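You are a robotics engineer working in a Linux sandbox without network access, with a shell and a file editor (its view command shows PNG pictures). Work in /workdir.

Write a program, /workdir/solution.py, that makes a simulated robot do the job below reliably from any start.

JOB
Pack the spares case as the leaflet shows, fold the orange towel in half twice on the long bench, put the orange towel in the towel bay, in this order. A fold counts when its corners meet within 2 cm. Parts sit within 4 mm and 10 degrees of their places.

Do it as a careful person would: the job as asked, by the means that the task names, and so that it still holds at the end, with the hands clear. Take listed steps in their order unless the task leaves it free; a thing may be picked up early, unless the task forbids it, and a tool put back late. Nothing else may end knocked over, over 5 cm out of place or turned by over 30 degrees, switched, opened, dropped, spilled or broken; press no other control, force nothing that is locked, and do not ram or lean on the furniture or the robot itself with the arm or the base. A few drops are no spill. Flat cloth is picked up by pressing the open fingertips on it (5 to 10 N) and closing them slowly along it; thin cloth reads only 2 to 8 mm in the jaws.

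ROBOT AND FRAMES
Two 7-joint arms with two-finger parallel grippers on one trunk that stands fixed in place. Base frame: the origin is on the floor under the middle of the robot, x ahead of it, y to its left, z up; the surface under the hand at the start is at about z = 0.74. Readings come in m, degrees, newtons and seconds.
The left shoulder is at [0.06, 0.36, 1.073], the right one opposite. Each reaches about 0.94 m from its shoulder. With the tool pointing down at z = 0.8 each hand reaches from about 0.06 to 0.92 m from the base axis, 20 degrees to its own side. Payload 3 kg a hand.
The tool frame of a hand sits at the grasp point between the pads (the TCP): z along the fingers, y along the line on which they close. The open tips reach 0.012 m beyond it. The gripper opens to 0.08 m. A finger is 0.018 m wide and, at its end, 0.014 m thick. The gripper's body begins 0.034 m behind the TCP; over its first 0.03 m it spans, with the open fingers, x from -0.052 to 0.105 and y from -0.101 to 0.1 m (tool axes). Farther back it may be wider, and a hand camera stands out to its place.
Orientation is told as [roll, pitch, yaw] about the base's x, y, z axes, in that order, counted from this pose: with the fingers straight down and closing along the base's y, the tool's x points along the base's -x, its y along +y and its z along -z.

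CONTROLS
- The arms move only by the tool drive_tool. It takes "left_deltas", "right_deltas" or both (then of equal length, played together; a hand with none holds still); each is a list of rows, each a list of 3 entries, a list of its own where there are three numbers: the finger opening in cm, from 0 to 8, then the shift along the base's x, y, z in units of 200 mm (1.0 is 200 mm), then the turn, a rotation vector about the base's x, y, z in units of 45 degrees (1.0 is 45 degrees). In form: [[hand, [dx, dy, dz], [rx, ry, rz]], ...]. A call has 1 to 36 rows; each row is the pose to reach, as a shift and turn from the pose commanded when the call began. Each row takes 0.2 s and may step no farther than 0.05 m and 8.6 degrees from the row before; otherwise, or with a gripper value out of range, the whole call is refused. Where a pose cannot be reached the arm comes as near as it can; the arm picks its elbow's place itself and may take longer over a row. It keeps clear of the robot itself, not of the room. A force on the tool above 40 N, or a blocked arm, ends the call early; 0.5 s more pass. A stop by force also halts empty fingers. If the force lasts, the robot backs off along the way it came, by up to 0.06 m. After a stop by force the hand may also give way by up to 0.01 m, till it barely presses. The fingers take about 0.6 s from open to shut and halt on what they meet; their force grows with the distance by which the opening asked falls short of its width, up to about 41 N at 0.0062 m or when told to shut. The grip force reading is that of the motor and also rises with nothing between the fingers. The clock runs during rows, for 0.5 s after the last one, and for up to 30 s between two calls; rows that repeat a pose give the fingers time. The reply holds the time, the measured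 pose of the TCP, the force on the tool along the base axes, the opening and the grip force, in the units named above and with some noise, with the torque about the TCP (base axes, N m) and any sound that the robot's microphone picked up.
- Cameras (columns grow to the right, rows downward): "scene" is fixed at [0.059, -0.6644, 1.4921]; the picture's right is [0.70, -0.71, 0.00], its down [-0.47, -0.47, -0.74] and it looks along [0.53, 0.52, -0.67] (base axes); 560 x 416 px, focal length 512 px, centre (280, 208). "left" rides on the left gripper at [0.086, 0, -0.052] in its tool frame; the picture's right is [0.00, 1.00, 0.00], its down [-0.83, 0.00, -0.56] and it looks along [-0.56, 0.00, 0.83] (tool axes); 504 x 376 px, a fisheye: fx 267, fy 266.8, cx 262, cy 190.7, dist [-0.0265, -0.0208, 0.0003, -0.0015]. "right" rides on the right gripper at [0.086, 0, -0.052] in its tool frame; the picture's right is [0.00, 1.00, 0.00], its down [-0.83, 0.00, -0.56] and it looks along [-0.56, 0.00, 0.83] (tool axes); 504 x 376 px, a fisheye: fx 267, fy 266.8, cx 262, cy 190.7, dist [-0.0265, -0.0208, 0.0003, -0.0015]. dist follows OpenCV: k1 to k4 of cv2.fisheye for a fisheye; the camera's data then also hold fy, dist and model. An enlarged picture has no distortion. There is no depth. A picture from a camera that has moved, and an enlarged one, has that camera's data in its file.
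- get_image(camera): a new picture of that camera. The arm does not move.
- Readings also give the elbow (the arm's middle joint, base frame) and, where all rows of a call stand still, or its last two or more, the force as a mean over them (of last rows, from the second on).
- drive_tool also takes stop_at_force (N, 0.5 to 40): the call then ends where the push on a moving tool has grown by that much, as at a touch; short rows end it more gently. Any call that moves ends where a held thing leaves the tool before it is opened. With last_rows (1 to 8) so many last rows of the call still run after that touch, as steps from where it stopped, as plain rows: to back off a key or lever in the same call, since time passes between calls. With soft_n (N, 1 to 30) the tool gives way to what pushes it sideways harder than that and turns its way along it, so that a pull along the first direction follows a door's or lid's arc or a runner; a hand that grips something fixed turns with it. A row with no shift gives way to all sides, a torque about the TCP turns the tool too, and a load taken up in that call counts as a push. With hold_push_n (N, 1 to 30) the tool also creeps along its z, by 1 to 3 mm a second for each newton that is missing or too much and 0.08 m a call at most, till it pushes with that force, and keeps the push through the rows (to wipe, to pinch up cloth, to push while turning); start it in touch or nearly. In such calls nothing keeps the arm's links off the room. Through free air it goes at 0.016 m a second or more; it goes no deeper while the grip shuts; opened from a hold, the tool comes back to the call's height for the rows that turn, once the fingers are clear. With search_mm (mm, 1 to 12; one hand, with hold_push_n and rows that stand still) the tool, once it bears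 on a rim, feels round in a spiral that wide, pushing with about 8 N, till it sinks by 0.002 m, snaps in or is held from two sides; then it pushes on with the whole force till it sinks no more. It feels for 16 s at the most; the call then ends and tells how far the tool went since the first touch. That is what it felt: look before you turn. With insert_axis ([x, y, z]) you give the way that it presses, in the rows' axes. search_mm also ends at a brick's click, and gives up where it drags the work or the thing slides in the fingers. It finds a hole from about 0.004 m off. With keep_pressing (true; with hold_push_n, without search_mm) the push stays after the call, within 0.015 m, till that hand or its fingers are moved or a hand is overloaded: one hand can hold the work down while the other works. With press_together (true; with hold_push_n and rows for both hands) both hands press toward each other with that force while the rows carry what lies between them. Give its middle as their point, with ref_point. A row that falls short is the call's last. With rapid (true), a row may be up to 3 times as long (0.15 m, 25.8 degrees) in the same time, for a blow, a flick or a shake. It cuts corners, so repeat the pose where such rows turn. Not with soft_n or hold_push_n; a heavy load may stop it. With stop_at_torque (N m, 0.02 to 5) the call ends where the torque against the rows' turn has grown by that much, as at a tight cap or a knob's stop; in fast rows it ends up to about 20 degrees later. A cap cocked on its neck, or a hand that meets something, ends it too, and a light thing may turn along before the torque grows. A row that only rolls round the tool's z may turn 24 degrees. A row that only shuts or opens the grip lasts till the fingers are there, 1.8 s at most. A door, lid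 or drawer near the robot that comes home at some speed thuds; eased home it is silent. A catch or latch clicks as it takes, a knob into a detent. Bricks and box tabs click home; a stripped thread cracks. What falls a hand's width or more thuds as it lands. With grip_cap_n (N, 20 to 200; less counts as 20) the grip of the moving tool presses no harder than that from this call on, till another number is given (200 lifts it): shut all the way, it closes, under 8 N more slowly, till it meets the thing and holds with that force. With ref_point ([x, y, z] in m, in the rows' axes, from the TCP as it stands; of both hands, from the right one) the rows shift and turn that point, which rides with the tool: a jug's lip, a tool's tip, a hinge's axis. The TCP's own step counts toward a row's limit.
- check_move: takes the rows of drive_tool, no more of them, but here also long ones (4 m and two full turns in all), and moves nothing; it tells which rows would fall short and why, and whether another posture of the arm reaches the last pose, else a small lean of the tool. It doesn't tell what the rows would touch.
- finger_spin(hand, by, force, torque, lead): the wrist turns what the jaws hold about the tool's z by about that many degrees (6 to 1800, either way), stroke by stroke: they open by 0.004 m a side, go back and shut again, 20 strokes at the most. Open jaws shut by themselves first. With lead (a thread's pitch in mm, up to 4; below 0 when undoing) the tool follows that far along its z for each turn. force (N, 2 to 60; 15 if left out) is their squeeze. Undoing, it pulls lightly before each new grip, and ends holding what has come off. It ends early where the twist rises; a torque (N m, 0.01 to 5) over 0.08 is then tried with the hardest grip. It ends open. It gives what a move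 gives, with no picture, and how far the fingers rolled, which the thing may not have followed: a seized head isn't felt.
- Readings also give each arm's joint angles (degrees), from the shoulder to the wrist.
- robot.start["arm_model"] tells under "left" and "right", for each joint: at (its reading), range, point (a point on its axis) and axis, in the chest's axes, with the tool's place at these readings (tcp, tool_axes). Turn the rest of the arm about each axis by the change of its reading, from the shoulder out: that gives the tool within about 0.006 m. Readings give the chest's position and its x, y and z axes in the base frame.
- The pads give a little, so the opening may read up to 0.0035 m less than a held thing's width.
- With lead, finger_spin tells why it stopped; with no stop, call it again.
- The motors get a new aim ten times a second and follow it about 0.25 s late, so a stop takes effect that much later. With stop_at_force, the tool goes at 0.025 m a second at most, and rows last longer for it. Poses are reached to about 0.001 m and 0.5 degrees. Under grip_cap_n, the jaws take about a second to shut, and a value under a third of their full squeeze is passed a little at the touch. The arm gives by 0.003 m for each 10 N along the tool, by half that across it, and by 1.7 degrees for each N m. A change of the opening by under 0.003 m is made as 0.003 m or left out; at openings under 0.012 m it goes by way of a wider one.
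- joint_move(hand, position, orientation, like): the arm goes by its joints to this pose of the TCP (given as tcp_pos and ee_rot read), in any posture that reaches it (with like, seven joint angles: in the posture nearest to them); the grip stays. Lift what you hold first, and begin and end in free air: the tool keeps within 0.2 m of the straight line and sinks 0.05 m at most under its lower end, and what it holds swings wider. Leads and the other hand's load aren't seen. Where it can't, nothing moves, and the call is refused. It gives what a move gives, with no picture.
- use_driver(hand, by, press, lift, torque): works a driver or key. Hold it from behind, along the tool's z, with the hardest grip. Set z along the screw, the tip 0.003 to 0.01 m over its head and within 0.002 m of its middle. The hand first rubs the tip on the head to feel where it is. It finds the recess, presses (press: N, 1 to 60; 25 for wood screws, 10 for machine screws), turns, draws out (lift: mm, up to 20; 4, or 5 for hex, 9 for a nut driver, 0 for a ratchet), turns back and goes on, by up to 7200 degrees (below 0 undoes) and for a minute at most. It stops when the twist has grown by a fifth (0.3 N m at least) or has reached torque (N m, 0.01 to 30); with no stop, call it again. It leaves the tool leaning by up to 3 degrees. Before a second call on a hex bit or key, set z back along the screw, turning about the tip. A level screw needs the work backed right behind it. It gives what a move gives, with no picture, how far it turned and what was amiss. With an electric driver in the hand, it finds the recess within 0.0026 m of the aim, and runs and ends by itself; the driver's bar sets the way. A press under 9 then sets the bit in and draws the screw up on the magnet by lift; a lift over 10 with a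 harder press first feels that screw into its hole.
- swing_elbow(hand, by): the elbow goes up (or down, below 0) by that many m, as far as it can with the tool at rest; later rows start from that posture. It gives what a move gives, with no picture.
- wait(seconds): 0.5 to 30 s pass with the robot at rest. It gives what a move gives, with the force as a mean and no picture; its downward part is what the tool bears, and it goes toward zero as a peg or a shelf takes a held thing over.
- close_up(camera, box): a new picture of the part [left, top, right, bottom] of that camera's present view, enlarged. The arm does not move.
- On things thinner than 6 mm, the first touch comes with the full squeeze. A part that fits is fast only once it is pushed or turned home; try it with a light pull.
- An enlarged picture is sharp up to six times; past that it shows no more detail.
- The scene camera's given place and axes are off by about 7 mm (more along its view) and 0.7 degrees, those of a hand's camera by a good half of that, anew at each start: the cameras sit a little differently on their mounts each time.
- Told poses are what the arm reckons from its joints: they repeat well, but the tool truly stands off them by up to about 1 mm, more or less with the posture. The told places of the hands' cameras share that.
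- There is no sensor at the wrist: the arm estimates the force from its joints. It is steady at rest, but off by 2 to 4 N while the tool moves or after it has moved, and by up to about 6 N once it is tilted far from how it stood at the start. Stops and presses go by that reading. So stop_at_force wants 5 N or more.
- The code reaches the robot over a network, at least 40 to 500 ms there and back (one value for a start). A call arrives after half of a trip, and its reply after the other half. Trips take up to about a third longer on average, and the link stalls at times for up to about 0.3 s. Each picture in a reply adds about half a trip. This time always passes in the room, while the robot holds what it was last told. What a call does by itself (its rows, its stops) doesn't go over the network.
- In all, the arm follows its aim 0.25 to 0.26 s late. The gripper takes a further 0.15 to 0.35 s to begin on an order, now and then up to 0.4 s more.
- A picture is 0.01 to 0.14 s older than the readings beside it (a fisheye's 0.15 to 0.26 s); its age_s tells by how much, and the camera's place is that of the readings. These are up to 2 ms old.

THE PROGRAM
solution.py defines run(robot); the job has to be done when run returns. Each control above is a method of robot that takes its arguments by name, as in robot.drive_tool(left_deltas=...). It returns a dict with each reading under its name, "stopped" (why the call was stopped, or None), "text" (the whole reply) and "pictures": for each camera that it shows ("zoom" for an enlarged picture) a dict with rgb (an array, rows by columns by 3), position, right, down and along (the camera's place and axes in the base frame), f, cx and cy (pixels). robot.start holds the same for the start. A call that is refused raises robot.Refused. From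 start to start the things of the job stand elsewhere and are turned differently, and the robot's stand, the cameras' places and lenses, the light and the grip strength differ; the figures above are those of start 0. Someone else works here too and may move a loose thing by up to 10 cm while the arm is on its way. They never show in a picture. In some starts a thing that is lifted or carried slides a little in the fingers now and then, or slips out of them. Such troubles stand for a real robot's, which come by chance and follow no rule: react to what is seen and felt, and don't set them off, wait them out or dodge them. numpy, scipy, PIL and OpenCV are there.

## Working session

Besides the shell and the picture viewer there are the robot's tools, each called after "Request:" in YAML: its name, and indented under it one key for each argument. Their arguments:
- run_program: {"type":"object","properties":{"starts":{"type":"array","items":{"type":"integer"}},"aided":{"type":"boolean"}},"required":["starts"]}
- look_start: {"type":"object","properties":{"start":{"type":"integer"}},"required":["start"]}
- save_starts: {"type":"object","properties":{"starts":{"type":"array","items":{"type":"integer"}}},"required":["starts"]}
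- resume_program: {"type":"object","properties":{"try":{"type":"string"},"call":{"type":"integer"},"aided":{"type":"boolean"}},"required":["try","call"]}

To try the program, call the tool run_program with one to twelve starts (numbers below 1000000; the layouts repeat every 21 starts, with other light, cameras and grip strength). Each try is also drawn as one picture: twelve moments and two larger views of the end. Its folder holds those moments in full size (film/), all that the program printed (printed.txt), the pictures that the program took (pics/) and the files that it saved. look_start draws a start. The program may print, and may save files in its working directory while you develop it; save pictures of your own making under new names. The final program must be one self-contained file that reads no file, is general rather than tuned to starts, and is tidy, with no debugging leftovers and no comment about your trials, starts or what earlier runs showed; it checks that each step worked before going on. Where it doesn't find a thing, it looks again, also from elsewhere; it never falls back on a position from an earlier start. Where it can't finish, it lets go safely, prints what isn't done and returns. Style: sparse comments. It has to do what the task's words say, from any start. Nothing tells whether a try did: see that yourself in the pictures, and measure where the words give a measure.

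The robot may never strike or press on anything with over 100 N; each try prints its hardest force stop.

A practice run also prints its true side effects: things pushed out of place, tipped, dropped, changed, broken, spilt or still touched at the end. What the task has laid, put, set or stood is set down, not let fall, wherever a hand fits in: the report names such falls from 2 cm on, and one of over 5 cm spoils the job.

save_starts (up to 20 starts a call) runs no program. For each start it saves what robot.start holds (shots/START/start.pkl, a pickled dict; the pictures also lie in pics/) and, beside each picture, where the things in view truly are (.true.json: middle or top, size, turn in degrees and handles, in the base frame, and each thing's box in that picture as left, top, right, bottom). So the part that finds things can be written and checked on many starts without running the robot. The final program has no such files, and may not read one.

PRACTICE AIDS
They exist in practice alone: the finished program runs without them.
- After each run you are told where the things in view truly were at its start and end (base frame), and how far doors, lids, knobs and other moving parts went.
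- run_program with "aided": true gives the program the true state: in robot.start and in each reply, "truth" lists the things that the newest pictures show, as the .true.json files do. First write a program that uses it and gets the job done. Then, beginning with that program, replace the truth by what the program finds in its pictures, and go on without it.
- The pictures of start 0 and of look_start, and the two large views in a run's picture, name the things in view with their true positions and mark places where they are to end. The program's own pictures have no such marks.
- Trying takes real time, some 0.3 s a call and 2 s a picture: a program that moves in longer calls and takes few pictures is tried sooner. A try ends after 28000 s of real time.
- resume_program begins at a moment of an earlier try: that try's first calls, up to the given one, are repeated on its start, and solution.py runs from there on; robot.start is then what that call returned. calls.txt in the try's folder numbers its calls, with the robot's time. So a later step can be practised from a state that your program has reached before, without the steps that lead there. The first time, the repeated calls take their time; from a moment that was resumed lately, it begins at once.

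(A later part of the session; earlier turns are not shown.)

```bash
cd /workdir && ls && wc -l src/*.py && cat build.py && cat exp_full.py
```

```text
__pycache__
build.py
devlib.py
devtail.py
dv.py
exp_cloth.py
exp_collect.py
exp_f1.py
exp_full.py
exp_k1.py
exp_l1.py
exp_p1.py
exp_p2.py
exp_r1.py
exp_s1.py
exp_s2.py
exp_s3.py
exp_t1.py
exp_t10.py
exp_t11.py
exp_t12.py
exp_t13.py
exp_t14.py
exp_t15.py
exp_t16.py
exp_t17.py
exp_t18.py
exp_t19.py
exp_t2.py
exp_t20.py
exp_t21.py
exp_t3.py
exp_t30.py
exp_t4.py
exp_t5.py
exp_t6.py
exp_t7.py
exp_t8.py
exp_t9.py
exp_u.py
exp_u2.py
exp_u3.py
exp_u4.py
exp_u5.py
exp_u6.py
lg.sh
mont.py
packlog.py
pics
runs
shots
sol.py
solution.py
src
start0
tmp
ul.sh
uq.sh
   448 src/00_core.py
    87 src/10_edges.py
    40 src/12_colours.py
    57 src/15_calibrate.py
   205 src/20_shapes.py
    73 src/30_site.py
   195 src/35_survey.py
   264 src/40_finding.py
   228 src/50_planning.py
   330 src/55_packing.py
   149 src/60_cloth.py
   465 src/70_towel.py
    50 src/90_job.py
  2591 total
import sys,glob
def build(tail=None,out='/workdir/solution.py'):
    s='\n\n'.join(open(f).read().strip('\n')+'\n' for f in sorted(glob.glob('/workdir/src/*.py')))
    open('/workdir/sol.py','w').write(s)
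    if tail: s+='\n\n'+open('/workdir/devtail.py').read()+'\n\n'+open('/workdir/packlog.py').read()+'\n\n'+open(tail).read()
    open(out,'w').write(s)
if __name__=='__main__':
    if len(sys.argv)>1 and sys.argv[1]=='lib': build(None,'/dev/null')
    else: build(sys.argv[1] if len(sys.argv)>1 else None)
_run=run
LIMIT=1700
_get=Spy.__getattr__
def _limited(s,name):
    if s.__dict__.get('time',0)>LIMIT: raise SystemExit('dev limit')
    return _get(s,name)
Spy.__getattr__=_limited
def run(robot):
    robot=spy(robot)
    try: _run(robot)
    finally: verdict(); log('END towel',_tc(),'t',robot.time,'real',time.time()-T0)
```

```bash
cd /workdir && cat src/70_towel.py
```

```text
# ---------------------------------------------------------------- handling the towel

class Nip(NamedTuple):
    """How an edge is gathered into the jaws, and how far beyond them it falls when they open."""
    opening: float
    inset: float
    roll: float
    dip: float
    press: float
    least: float
    height: float
    throw: float

    def arc(self, edge, goal, way, R, roll):
        """Tool poses: open on the edge, shut, seven on the way over, and open again."""
        t = np.linspace(0, 1, 7)[:, None]
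        spot = at(edge + self.inset * way, BENCH + 0.018)
        shut = spot + (self.opening / 2 - 0.005) * way
        start, end = shut + 0.012 * way + 0.027 * UP, at(goal - self.throw * way, BENCH + self.height)
        over = start + (0.3 - 0.3 * np.cos(np.pi * t) + 0.4 * t) * (end - start) + 0.062 * np.sin(np.pi * t) * UP
        rolls = np.r_[self.roll, self.roll + self.dip, np.linspace(self.roll, roll, 7), roll]
        return (np.r_[[spot, shut], over, [end + 0.019 * way + 0.0105 * UP]],
                turn(np.radians(rolls)[:, None] * np.cross(UP, way)) @ R)


ONE_LAYER = Nip(opening=0.05, inset=0.022, roll=-3, dip=-5, press=8, least=0.002, height=0.036, throw=0.046)
TWO_LAYERS = Nip(opening=0.06, inset=0.025, roll=-8, dip=-11, press=12, least=0.0055, height=0.044, throw=0.0345)


class Towel:
    """Spreads the towel, folds it twice and stows it.

    In the second fold the outer layer has the longer way round, by LAG. The first fold is made askew by half
    of that, so that the four tips end up as close together as they can.
    """
    EDGE, INSET, LAYER, LAG = 0.275, 0.02, 0.006, 0.022
    # How far back and how high the hands go to lay the towel. A step back on landing keeps the held hem from tucking under.
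    TRAIL = (0.295, 0.265), (0.245, 0.2), (0.18, 0.167), (0.018, 0.042), (0.03, 0.022), (0, 0.021)

    def __init__(self, rig, site):
        self.rig, self.site, self.place = rig, site, site.towel.mean(0)
        self.obstacles = site.obstacles()
        self.missed = []
        self.open_side = self.open_end = None
        self.home, self.line = self.find_home()

    def look(self, layers=1):
        rig, reach = self.rig, {1: 0.24, 2: 0.2, 4: 0.15}[layers]
        for _ in range(3):
            middle, plans = at(self.place, BENCH), []
            for hand in SIDE:
                yaw = heading(middle - SHOULDER[hand])
                eyes = middle + np.array([[-0.13, -0.07, 0], [-0.13, 0.07, 0], [-0.03, 0, 0]]) @ spin(yaw).T
                eyes[:, 2] += 0.13 + 1.1 * reach
                plans.append((max(viewpoint(hand, eye, middle, yaw)[1] for eye in eyes) + 0.05 * SIDE[hand], hand, eyes))
            _, hand, eyes = min(plans, key=lambda plan: plan[0])
            rig.park(OTHER[hand])
            views = []
            for eye in eyes:
                rig.face(hand, eye, middle)
                views.append(rig.look(hand, middle, reach))
            cloth = Cloth(views, middle, 0.7 * layers * self.LAYER)
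            self.place = cloth.centre
            if cloth.whole:
                break
            reach = 0.27
        return cloth

    def cost(self, hand, p, R, opening):
        """For stacks of poses: the strain, or more than 1 where the hand would touch something."""
        gap = hand_gaps(p, R, opening, self.obstacles).min(1)
        return np.maximum(strain(hand, p, R), 1 + (0.006 - gap) / 0.02)

    def pinch_pose(self, hand, spot, yaws, width, pitches=(0, -8, 8, 16)):
        """The easiest way to set a hand on a spot, with its cost."""
        options = list(itertools.product(yaws, pitches))
        R = np.array([tool(*option) for option in options])
        p = at(spot, BENCH + self.LAYER) - TIP * R[..., 2]
        cost = self.cost(hand, p, R, width)
        best = np.argmin(np.maximum(cost, 0.5) + [0.006 * abs(pitch - pitches[0]) for _, pitch in options])
        return (p[best], R[best]), cost[best]

    def pinch_poses(self, holds, width):
        """Poses for two hands at (spot, direction to the other hand) and whether the hands swap them, or None."""
        swap = 1 if holds[0][0][1] > holds[1][0][1] else -1
        chord = swap * (holds[0][0] - holds[1][0])
        pitches = (0, -8, 8, 16) if norm(chord) > 0.15 else (-8, -15)
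        found = [self.pinch_pose(hand, spot, [heading(way)], width, pitches)
                 for hand, (spot, way) in zip(SIDE, holds[::swap])]
        poses, costs = zip(*found)
        if max(costs) < 0.9 and arms_apart(*poses) > 0.045 and abs(heading(chord) - 90) < 56 and norm(chord) > 0.12:
            return dict(zip(SIDE, poses)), swap
        return None

    def approach(self, poses, width, *heights):
        """Bring open hands down over their poses; whether they got there."""
        rig = self.rig
        rig.park(*[hand for hand in SIDE if hand not in poses])
        if len(poses) > 1:
            rig.gather(poses, width)
        stops = {hand: [rig.over(hand), (at(p, SAFE), eased(hand, at(p, SAFE), R))] + [(p + z * UP, R) for z in heights]
                 for hand, (p, R) in poses.items()}
        stopped = rig.move_both(stops, width)
        if stopped:
            self.missed += [p for p, _ in poses.values()] * 3
            rig.park(*poses)
        return not stopped

    def lift(self, poses, width, least, by):
        """Lift the shut hands a little; unless each holds enough cloth, put it down again. Whether they hold it."""
        rig = self.rig
        starts = {hand: (rig.pose(hand)[0], R) for hand, (_, R) in poses.items()}
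        rig.move_both({hand: [(p + by, R)] for hand, (p, R) in starts.items()}, grip=0, rest=2)
        empty = [hand for hand in poses if rig.opening(hand) < least]
        if empty:
            self.missed += [poses[hand][0] for hand in empty]
            rig.move_both({hand: [(p + self.LAYER * UP, R)] for hand, (p, R) in starts.items()})
            self.release(poses, width)
        return not empty

    def pinch(self, poses, width, thickness, press=7, least=0.002):
        """Press the fingertips on the cloth, close them along it and lift; whether every hand holds it."""
        rig = self.rig
        if not self.approach(poses, width, thickness + 0.015):
            return False
        for hand, (p, R) in poses.items():
            for _ in range(3):
                rig.move(hand, (p - 0.015 * UP, R), stop_at_force=6, pace=0.3)
                if rig.pose(hand)[0][2] < p[2] + thickness:
                    break
        rig.set_grip(poses, np.r_[[width] * 3, np.arange(width, 0.016, -0.006), [0] * 4], hold_push_n=press)
        return self.lift(poses, width, least, 0.025 * UP)

    def release(self, hands, width):
        rig = self.rig
        rig.set_grip(hands, list(np.linspace(0.012, width, 4)) + [width] * 2)
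        rig.move_both({hand: [rig.over(hand)] for hand in hands})

    def hold_poses(self, middle, line, span):
        """Both hands on a line, with their cameras outward."""
        poses = {}
        for hand, side in SIDE.items():
            p = middle + side * span / 2 * bearing(line)
            poses[hand] = p, eased(hand, p, tool(line + 90 + 90 * side, -10 * (span < 0.15)))
        return poses

    def lay_end(self, sense, span, width, length, run, hands=SIDE):
        """Where the hands end, and the heading of their line, to lay a cloth of this size near its folding place."""
        spots, options = self.site.spots(), []
        shape = np.array([[x, y, 0] for x in np.linspace(0.015 - length - run, 0.04, 7)
                          for y in np.linspace(-width / 2, width / 2, 7)])
        slack = np.clip(0.015 - shape[:, 0] - length, 0, None) * 0.6
        for line in self.line + np.array([0, -12, 12]):
            way, load, apart = bearing(line - 90 * sense), 0, 1
            room = (self.site.room(spots[:, None] + shape @ spin(heading(way)).T) + slack).min(1)
            for back, rise, leans in ((0, 0.02, [0]), (length + run, length, [-12, 0, 20])):
                poses = {hand: (spots + rise * UP + SIDE[hand] * span / 2 * bearing(line) - back * way,
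                                tool(line + 90 + 90 * SIDE[hand])) for hand in hands}
                for hand, (p, R) in poses.items():
                    load = np.maximum(load, np.min([strain(hand, p, leaning(hand, p, R, by)) for by in leans], axis=0))
                if span > 0.16:
                    apart = np.minimum(apart, arms_apart(*poses.values()))
            astray = norm(spots - (length / 2 - 0.028) * way - self.home) + 0.002 * abs(line - self.line)
            score = (np.minimum(room, 0.01) - 0.3 * np.maximum(load - 0.8, 0) - 25 * np.maximum(0.06 - apart, 0) ** 2
                     - 0.25 * astray)
            for i in np.argsort(-score)[:30]:
                poses = self.hold_poses(spots[i] + 0.022 * UP, line, span)
                cost = max(self.cost(hand, poses[hand][0][None], poses[hand][1][None], 0.04)[0] for hand in hands)
                options.append((score[i] - (cost > 1), spots[i], line))
        return max(options, key=lambda option: option[0])[1:]

    def lay(self, sense, span):
        """Lift the cloth between both hands and draw it out on the bench, sideways to their line."""
        rig, drop, run = self.rig, 0.245, 0.05
        end, line = self.lay_end(sense, span, self.EDGE, drop, run)
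        left, right = (rig.pose(hand)[0] for hand in SIDE)
        middle, line0, span0 = (left + right) / 2, heading(left - right), norm(left - right)
        way, top = bearing(line - 90 * sense), BENCH + drop + 0.045

        def through(stops, **options):
            poses = [self.hold_poses(*stop) for stop in stops]
            return rig.move_both({hand: [pose[hand] for pose in poses] for hand in SIDE}, **options)

        start, lifted = at(end - (drop + run) * way, top), at(middle, BENCH + 0.205)
        stops = [(at(lifted + t * (start - lifted), top), line0 + t * (line - line0), span0) for t in np.linspace(0.2, 1, 5)]
        if not through([(lifted, line0, span0)] + stops, rest=2) and span > span0 + 0.004:
            through([(start, line, max(span - 0.015, span0)), (start, line, span)], stop_at_force=9, pace=0.4)
        span = norm(rig.pose("left")[0] - rig.pose("right")[0])
        stops = [(at(end - back * way, BENCH + height), line, span) for back, height in self.TRAIL]
        if through(stops, rest=2) and through(stops[-3:]):
            rig.move_both({hand: [(at(rig.pose(hand)[0], BENCH + 0.022), rig.pose(hand)[1])] for hand in SIDE},
                          stop_at_force=8)
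        self.release(SIDE, 0.045)
        self.place = end - 0.095 * way

    # Spreading

    def edge_holds(self, cloth):
        """Pairs of spots on one edge of the towel, most promising first, with the length of cloth between them."""
        def hold(corner, k):
            return corner.point + self.INSET * corner.ways[k] + 0.03 * corner.ways[1 - k], corner.ways[k]

        plans = []
        for a, b in itertools.permutations([corner for corner in cloth.corners if corner.score > 0.12], 2):
            chord = b.point - a.point
            if 0.13 < norm(chord) < self.EDGE + 0.025:
                skew = max(angle(a.ways[0], chord), angle(b.ways[1], -chord))
                promise = np.sqrt(a.score * b.score) * (0.6 + norm(chord) / self.EDGE) / (1 + (skew / 50) ** 2)
                plans.append((promise, [hold(a, 0), hold(b, 1)], self.EDGE - 2 * self.INSET))
        for corner, k in itertools.product(cloth.corners, (0, 1)):
            length = min(corner.lengths[k], self.EDGE)
            if length > 0.135:
                end = corner.point + (length - 0.02) * corner.ways[k]
                end = cloth.outline[norm(cloth.outline - end).argmin()]
                along = unit(end - corner.point)
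                spot = end + 0.03 * np.cross(UP, along) * (1 - 2 * k)
                holds = [hold(corner, k), (spot, -along)][::1 - 2 * k]
                plans.append((corner.score * length / self.EDGE, holds, 0))
        plans = [(promise * 0.5 ** sum(self.misses(spot) for spot, _ in holds), holds, span)
                 for promise, holds, span in plans]
        return [plan[1:] for plan in sorted(plans, key=lambda plan: -plan[0]) if plan[0] > 0.12]

    def misses(self, spot):
        return sum(norm((spot - other)[:2]) < 0.015 for other in self.missed)

    def spread_by_edge(self, cloth):
        """Hang the towel from two spots on an edge and draw it out; whether there were such spots."""
        for holds, span in self.edge_holds(cloth):
            plan = self.pinch_poses(holds, 0.04)
            if plan:
                (poses, swap), spots = plan, [spot for spot, _ in holds]
                if self.pinch(poses, 0.04, max(cloth.read(cloth.height, spots).max(), 0) + 0.002):
                    self.lay(-swap, max(span, norm(spots[0] - spots[1])))
                return True
        return False

    def spread_by_tip(self, cloth):
        """Hang the towel from one point and draw it out, which bares the corner farthest from there."""
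        rig, options = self.rig, []
        tips = [(corner.score, corner.point, corner.inward) for corner in cloth.corners]
        tips += [(0, point, unit(cloth.centre - point)) for point in cloth.outline[::25]]
        for (score, point, inward), hand in itertools.product(tips, SIDE):
            spot = point + 0.04 * inward
            pose, cost = self.pinch_pose(hand, spot, heading(inward) + np.array([90, -90]), 0.045)
            worth = score + 3 * norm(point - cloth.centre) - max(cost, 0.5) - 5 * (cost > 0.9) - 0.4 * self.misses(spot)
            options.append((worth, hand, pose, inward))
        worth, hand, pose, inward = max(options, key=lambda option: option[0])
        if worth < -3:
            raise Trouble("the towel lies out of reach")
        if self.pinch({hand: pose}, 0.045, max(cloth.read(cloth.height, pose[0]), 0) + 0.012):
            end, line = self.lay_end(-1, 0, 0.2, 0.35, 0, [hand])
            way, yaw = bearing(line + 90), min(line, line - 180, key=lambda yaw: abs(wrap(yaw + 45 * SIDE[hand])))
            stops = [at(end - back * way, BENCH + height) for back, height in
                     ((0.2, 0.39), (0.35, 0.38), (0.29, 0.28), (0.14, 0.12), (-0.02, 0.045), (0, 0.024))]
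            rig.move(hand, rig.over(hand), *[(p, eased(hand, p, tool(yaw))) for p in stops], rest=2)
            self.release([hand], 0.045)
            self.place = end - 0.17 * way

    def draw_out(self, cloth, tips=None):
        """One step toward a flat towel; by some tips, if these are known."""
        if tips is not None:
            for corner in cloth.corners:
                corner.score = float(norm(tips - corner.point).min() < 0.03)
        if not self.spread_by_edge(cloth):
            self.spread_by_tip(cloth)

    def spread(self):
        """Returns the plan of the folds, once the towel lies flat where there is room for them."""
        for _ in range(16):
            cloth = self.look()
            corners, stray = cloth.quad()
            if stray < 0.012 and sides(corners).min() > 0.94 * self.EDGE:
                cost, plan = self.plan_folds(corners)
                if cost < 1.1 and self.site.room(corners).min() > -0.01:
                    return plan
            self.draw_out(cloth)
        raise Trouble("the towel does not come to lie flat")

    # Folding

    def best_arc(self, hand, nip, edge, goal, way, cameras):
        """The cost and the poses of the easiest way for a hand to turn an edge over."""
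        options = list(itertools.product(cameras, (0, -11, -22), (30, 22)))
        p, R = map(np.array, zip(*[nip.arc(edge, goal, way, tool(heading(-camera), pitch), roll)
                                   for camera, pitch, roll in options]))
        # A straight wrist can bend on a little the other way.
        load = np.minimum(strain(hand, p, R), strain(hand, p, leaning(hand, p, R, -20)) - 0.05).max(1)
        low = [0, 1, 2, -2, -1]
        gap = [hand_gaps(ps[low], Rs[low], nip.opening, self.obstacles).min() for ps, Rs in zip(p, R)]
        cost = np.maximum(load, 1 + (0.005 - np.array(gap)) / 0.03)
        rank = np.maximum(cost, 0.6) + [0.004 * -pitch + 0.02 * (30 - roll) for _, pitch, roll in options]
        best = np.argmin(rank + (cost > 1))
        return max(cost[best], min(rank[best], 1)), (p[best], R[best])

    def first_fold(self, tips, goals, open_end):
        """The cost and the arcs of laying an edge on the opposite one; both are given from left to right."""
        way = unit((goals - tips).sum(0))
        left, costs, arcs = np.cross(UP, way) * np.sign(way[0]), [], {}
        for (hand, side), tip, goal in zip(SIDE.items(), tips, goals):
            inset = -0.03 * side * left
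            cost, arcs[hand] = self.best_arc(hand, ONE_LAYER, tip + inset, goal + inset + self.LAG / 2 * open_end,
                                             way, [side * left])
            costs.append(cost)
        return max(*costs, 1.09 - arms_apart(*arcs.values()).min() / 0.15), arcs

    def second_fold(self, tip, goal, open_side):
        """The cost and the arc of laying one end of the strip on the other, given the corners on its open side."""
        way = unit(goal - tip)
        across = np.cross(UP, way) * np.sign(np.cross(UP, way) @ open_side)
        plans = [(*self.best_arc(hand, TWO_LAYERS, tip - 0.06 * across, goal - 0.06 * across - self.LAG / 2 * way,
                                 way, [across, -across]), hand) for hand in SIDE]
        cost, arc, hand = min(plans, key=lambda plan: plan[0])
        return cost, {hand: arc}

    def plan_folds(self, corners):
        """The cost of the best way to fold the flat towel; its first arcs and the tips that these lay the edge on."""
        plans = []
        for k in range(4):
            goals, tips = np.roll(corners, k, axis=0)[[[0, 1], [3, 2]]]
            if goals[0, 1] < goals[1, 1]:
                goals, tips = goals[::-1], tips[::-1]
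            if abs(heading(goals[0] - goals[1]) - 90) < 56:
                for stay, move in (goals, goals[::-1]):
                    open_end = unit(stay - move)
                    first, arcs = self.first_fold(tips, goals, open_end)
                    second, _ = self.second_fold(move, stay + self.LAG / 2 * open_end, goals[0] - tips[0])
                    plans.append((max(first, second) + 0.05 * min(first, second), (arcs, np.array([stay, move]))))
        return min(plans, key=lambda plan: plan[0], default=(np.inf, None))

    def find_home(self):
        """The best place for the flat towel, and the heading of its edges from right to left."""
        def effort(option, errors):
            cost, spot, line = option
            squares = [Slab(spot + error, line, [self.EDGE / 2] * 2).corners(BENCH)[[0, 2, 6, 4]] for error in errors]
            return 0.6 * cost + np.mean([self.plan_folds(square)[0] for square in squares])

        spots, options = self.site.spots(0.012), []
        for line in wrap(self.site.bench.yaw + np.array([180, 170, 190, 160, 200])):
            room = self.site.room(spots[:, None] + Slab([0, 0], line, [self.EDGE / 2] * 2).border(0, 0.03)).min(1)
            cost = 12 * np.maximum(0.035 - room, 0) + 3 * np.abs(spots[:, 0] - 0.54) + 0.005 * abs(line - 90)
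            options += [(cost[i], spots[i], line) for i in np.argsort(cost + 0.5 * np.abs(spots[:, 1]))[:40:4]]
        options = sorted(options, key=lambda option: option[0])[:24]
        options = sorted(options, key=lambda option: effort(option, np.zeros((1, 3))))[:6]
        return min(options, key=lambda option: effort(option, offsets(0.008, 2)))[1:]

    def turn_over(self, nip, arcs):
        """Gather an edge into the jaws, carry it over and let it fall forward; whether the jaws got hold of it."""
        rig = self.rig
        poses = {hand: (p[0], R[0]) for hand, (p, R) in arcs.items()}
        if not self.approach(poses, nip.opening, 0.03, 0.012):
            return False
        # The hands follow as they close, so that the inner fingers stay where they are.
        openings = np.r_[[nip.opening] * 6, np.arange(nip.opening, 0.016, -0.006), [0] * 4]
        shares = np.minimum((nip.opening - np.r_[nip.opening, openings[:-1]]) / (nip.opening - 0.01), 1)
        rig.drive({hand: [(p[0] + 0.006 * UP + t * (p[1] - p[0]),
                           turn(min(1.25 * t, 1) ** 1.5 * turn_between(R[0], R[1])) @ R[0], g)
                          for t, g in zip(shares, openings)] for hand, (p, R) in arcs.items()}, hold_push_n=nip.press)
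        if not self.lift(poses, nip.opening, nip.least, np.mean([p[2] - p[1] for p, _ in arcs.values()], axis=0)):
            return False
        rig.move_both({hand: list(zip(p[3:-1], R[3:-1])) for hand, (p, R) in arcs.items()}, rest=1)
        openings = np.r_[np.linspace(0.014, 0.05, 5), 0.05, 0.05]
        shares = np.r_[0, (openings[:-1] - 0.008) / 0.042]
        rig.drive({hand: [(p[-2] + t * (p[-1] - p[-2]), R[-1], g) for t, g in zip(shares, openings)]
                   for hand, (p, R) in arcs.items()})
        rig.move_both({hand: [(p[-1] + 0.07 * UP, R[-1])] for hand, (p, R) in arcs.items()})
        return True

    def strip_tips(self, cloth, lower):
        """The corners on the strip's open side, and how far its upper tips lie off the lower ones; or None."""
        corners, stray = cloth.quad()
        lengths = np.sort(sides(corners))
        if stray > 0.014 or lengths[2] < 0.93 * self.EDGE or lengths[0] < 0.12 or lengths[1] > 0.155:
            return None
        ends = corners[norm(corners - lower[:, None]).argmin(1)]
        askew = norm(ends[0] - ends[1]) - norm(lower[0] - lower[1])
        beyond = [max((end - tip) @ self.open_side, 0)
                  - cloth.top_edge(end + 0.012 * along + 2 * self.LAYER * UP, -self.open_side, along)
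                  for end, tip, along in zip(ends, lower, (-self.open_end, self.open_end))]
        return ends, askew * self.open_end + np.outer(beyond, self.open_side)

    def top_tip(self, cloth):
        """The corner of the twice folded towel where its tips lie, and the topmost tip; or None."""
        corners, stray = cloth.quad()
        if stray > 0.016 or sides(corners).min() < 0.105 or sides(corners).max() > 0.17:
            return None
        k = np.argmax(corners @ (self.open_side + self.open_end))
        back, across = sorted(unit(corners[[k - 1, k - 3]] - corners[k]), key=lambda way: way @ self.open_end)
        top = corners[k] + 4 * self.LAYER * UP
        short = cloth.top_edge(top + 0.006 * across, back, across)
        return corners[k], corners[k] + short * back + cloth.top_edge(top + short * back, across, back) * across

    def spread_of(self, lower, top, misfits):
        """The widest gap between the four tips, from the lowest, the topmost and the misfits of the first fold."""
        tips = np.array([lower, lower + misfits[0], top, top + self.LAG * self.open_end - misfits[1]
                         + 2 * (misfits[1] @ self.open_side) * self.open_side])
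        return norm(tips - tips[:, None]).max()

    def fold_twice(self, tolerance):
        """Returns the picture of the folded towel, or None if the folds did not come off."""
        arcs, lower = self.spread()
        self.open_end = unit(lower[0] - lower[1])
        self.open_side = np.cross(UP, self.open_end) * np.sign(np.cross(UP, self.open_end) @ (lower[0] - self.place))
        if not self.turn_over(ONE_LAYER, arcs):
            return None
        self.place = lower.mean(0) - self.EDGE / 4 * self.open_side
        for _ in range(3):
            cloth = self.look(2)
            found = self.strip_tips(cloth, lower)
            if not found or norm(found[1]).max() > tolerance:
                self.draw_out(cloth, lower)
                return None
            ends, misfits = found
            cost, arcs = self.second_fold(*ends[::-1], self.open_side)
            if cost < 1.1 and self.turn_over(TWO_LAYERS, arcs):
                break
        self.place = ends[0] - self.EDGE / 4 * (self.open_side + self.open_end)
        cloth = self.look(4)
        found = self.top_tip(cloth)
        if not found or self.spread_of(lower[0], found[1], misfits) > tolerance:
            self.draw_out(cloth, ends[:1])
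            return None
        return cloth

    # Stowing

    def stow(self, corners):
        """Hang the folded towel from a pinch near its spine and trail it into the bay, so that no layer tucks under."""
        rig, case, plans = self.rig, self.site.case, []
        spot, bay = corners.mean(0) - 0.023 * self.open_end, case.world(BAY)
        trail = np.array([[0.095, 0, 0.16], [0.095, 0, 0.115], [0.07, 0, 0.088], [0.04, 0, 0.068], [0.01, 0, 0.053],
                          [-0.01, 0, 0.045]])
        for hand, side, pitch in itertools.product(SIDE, (90, -90), range(-32, 33, 8)):
            pose, cost = self.pinch_pose(hand, spot, [heading(self.open_end) + side], 0.08, [pitch])
            for yaw, roll in itertools.product(case.yaw + np.array([0, 90, 180]), range(-24, 25, 12)):
                R = turn(np.radians(roll) * bearing(yaw + 90)) @ tool(yaw + side, pitch)
                path = bay + trail @ spin(yaw).T
                load = max(cost, self.cost(hand, path, np.tile(R, (len(path), 1, 1)), 0.08).max(), 0.6)
                effort = (abs(pitch) + abs(roll - 3)) / 150 + rows_needed(hand, pose, (path[0], R)) / 400
                plans.append((load + effort + (load > 0.95), hand, pose, [(p, R) for p in path], yaw))
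        _, hand, pose, stops, yaw = min(plans, key=lambda plan: plan[0])
        if not self.pinch({hand: pose}, 0.08, 4 * self.LAYER, 10, 0.012):
            return
        lifted = [(at(spot + ahead * self.open_end, BENCH + height), pose[1])
                  for ahead, height in ((0.03, 0.065), (0.06, 0.12), (0.06, 0.2))]
        rig.go({hand: [*lifted, (at(stops[0][0], BENCH + 0.2), stops[0][1]), stops[0]]}, pace=0.8, rest=2)
        rig.move(hand, *stops[1:], pace=0.6)
        self.release([hand], 0.08)
        change = spin(yaw - heading(self.open_end))
        self.place, self.open_side, self.open_end = bay, change @ self.open_side, change @ self.open_end

    def in_bay(self, cloth):
        return (np.abs(self.site.case.local(cloth.outline) - BAY)[:, :2] < [0.096, 0.092]).all()

    def put_away(self, cloth):
        """Whether the folded towel has come to lie in its bay, still folded."""
        self.obstacles = self.site.obstacles()
        for _ in range(4):
            self.stow(cloth.quad()[0])
            cloth = self.look(4)
            found = self.top_tip(cloth)
            if not found or norm(found[1] - found[0]) > 0.023:
                return False
            if self.in_bay(cloth):
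                return True
        return False
```

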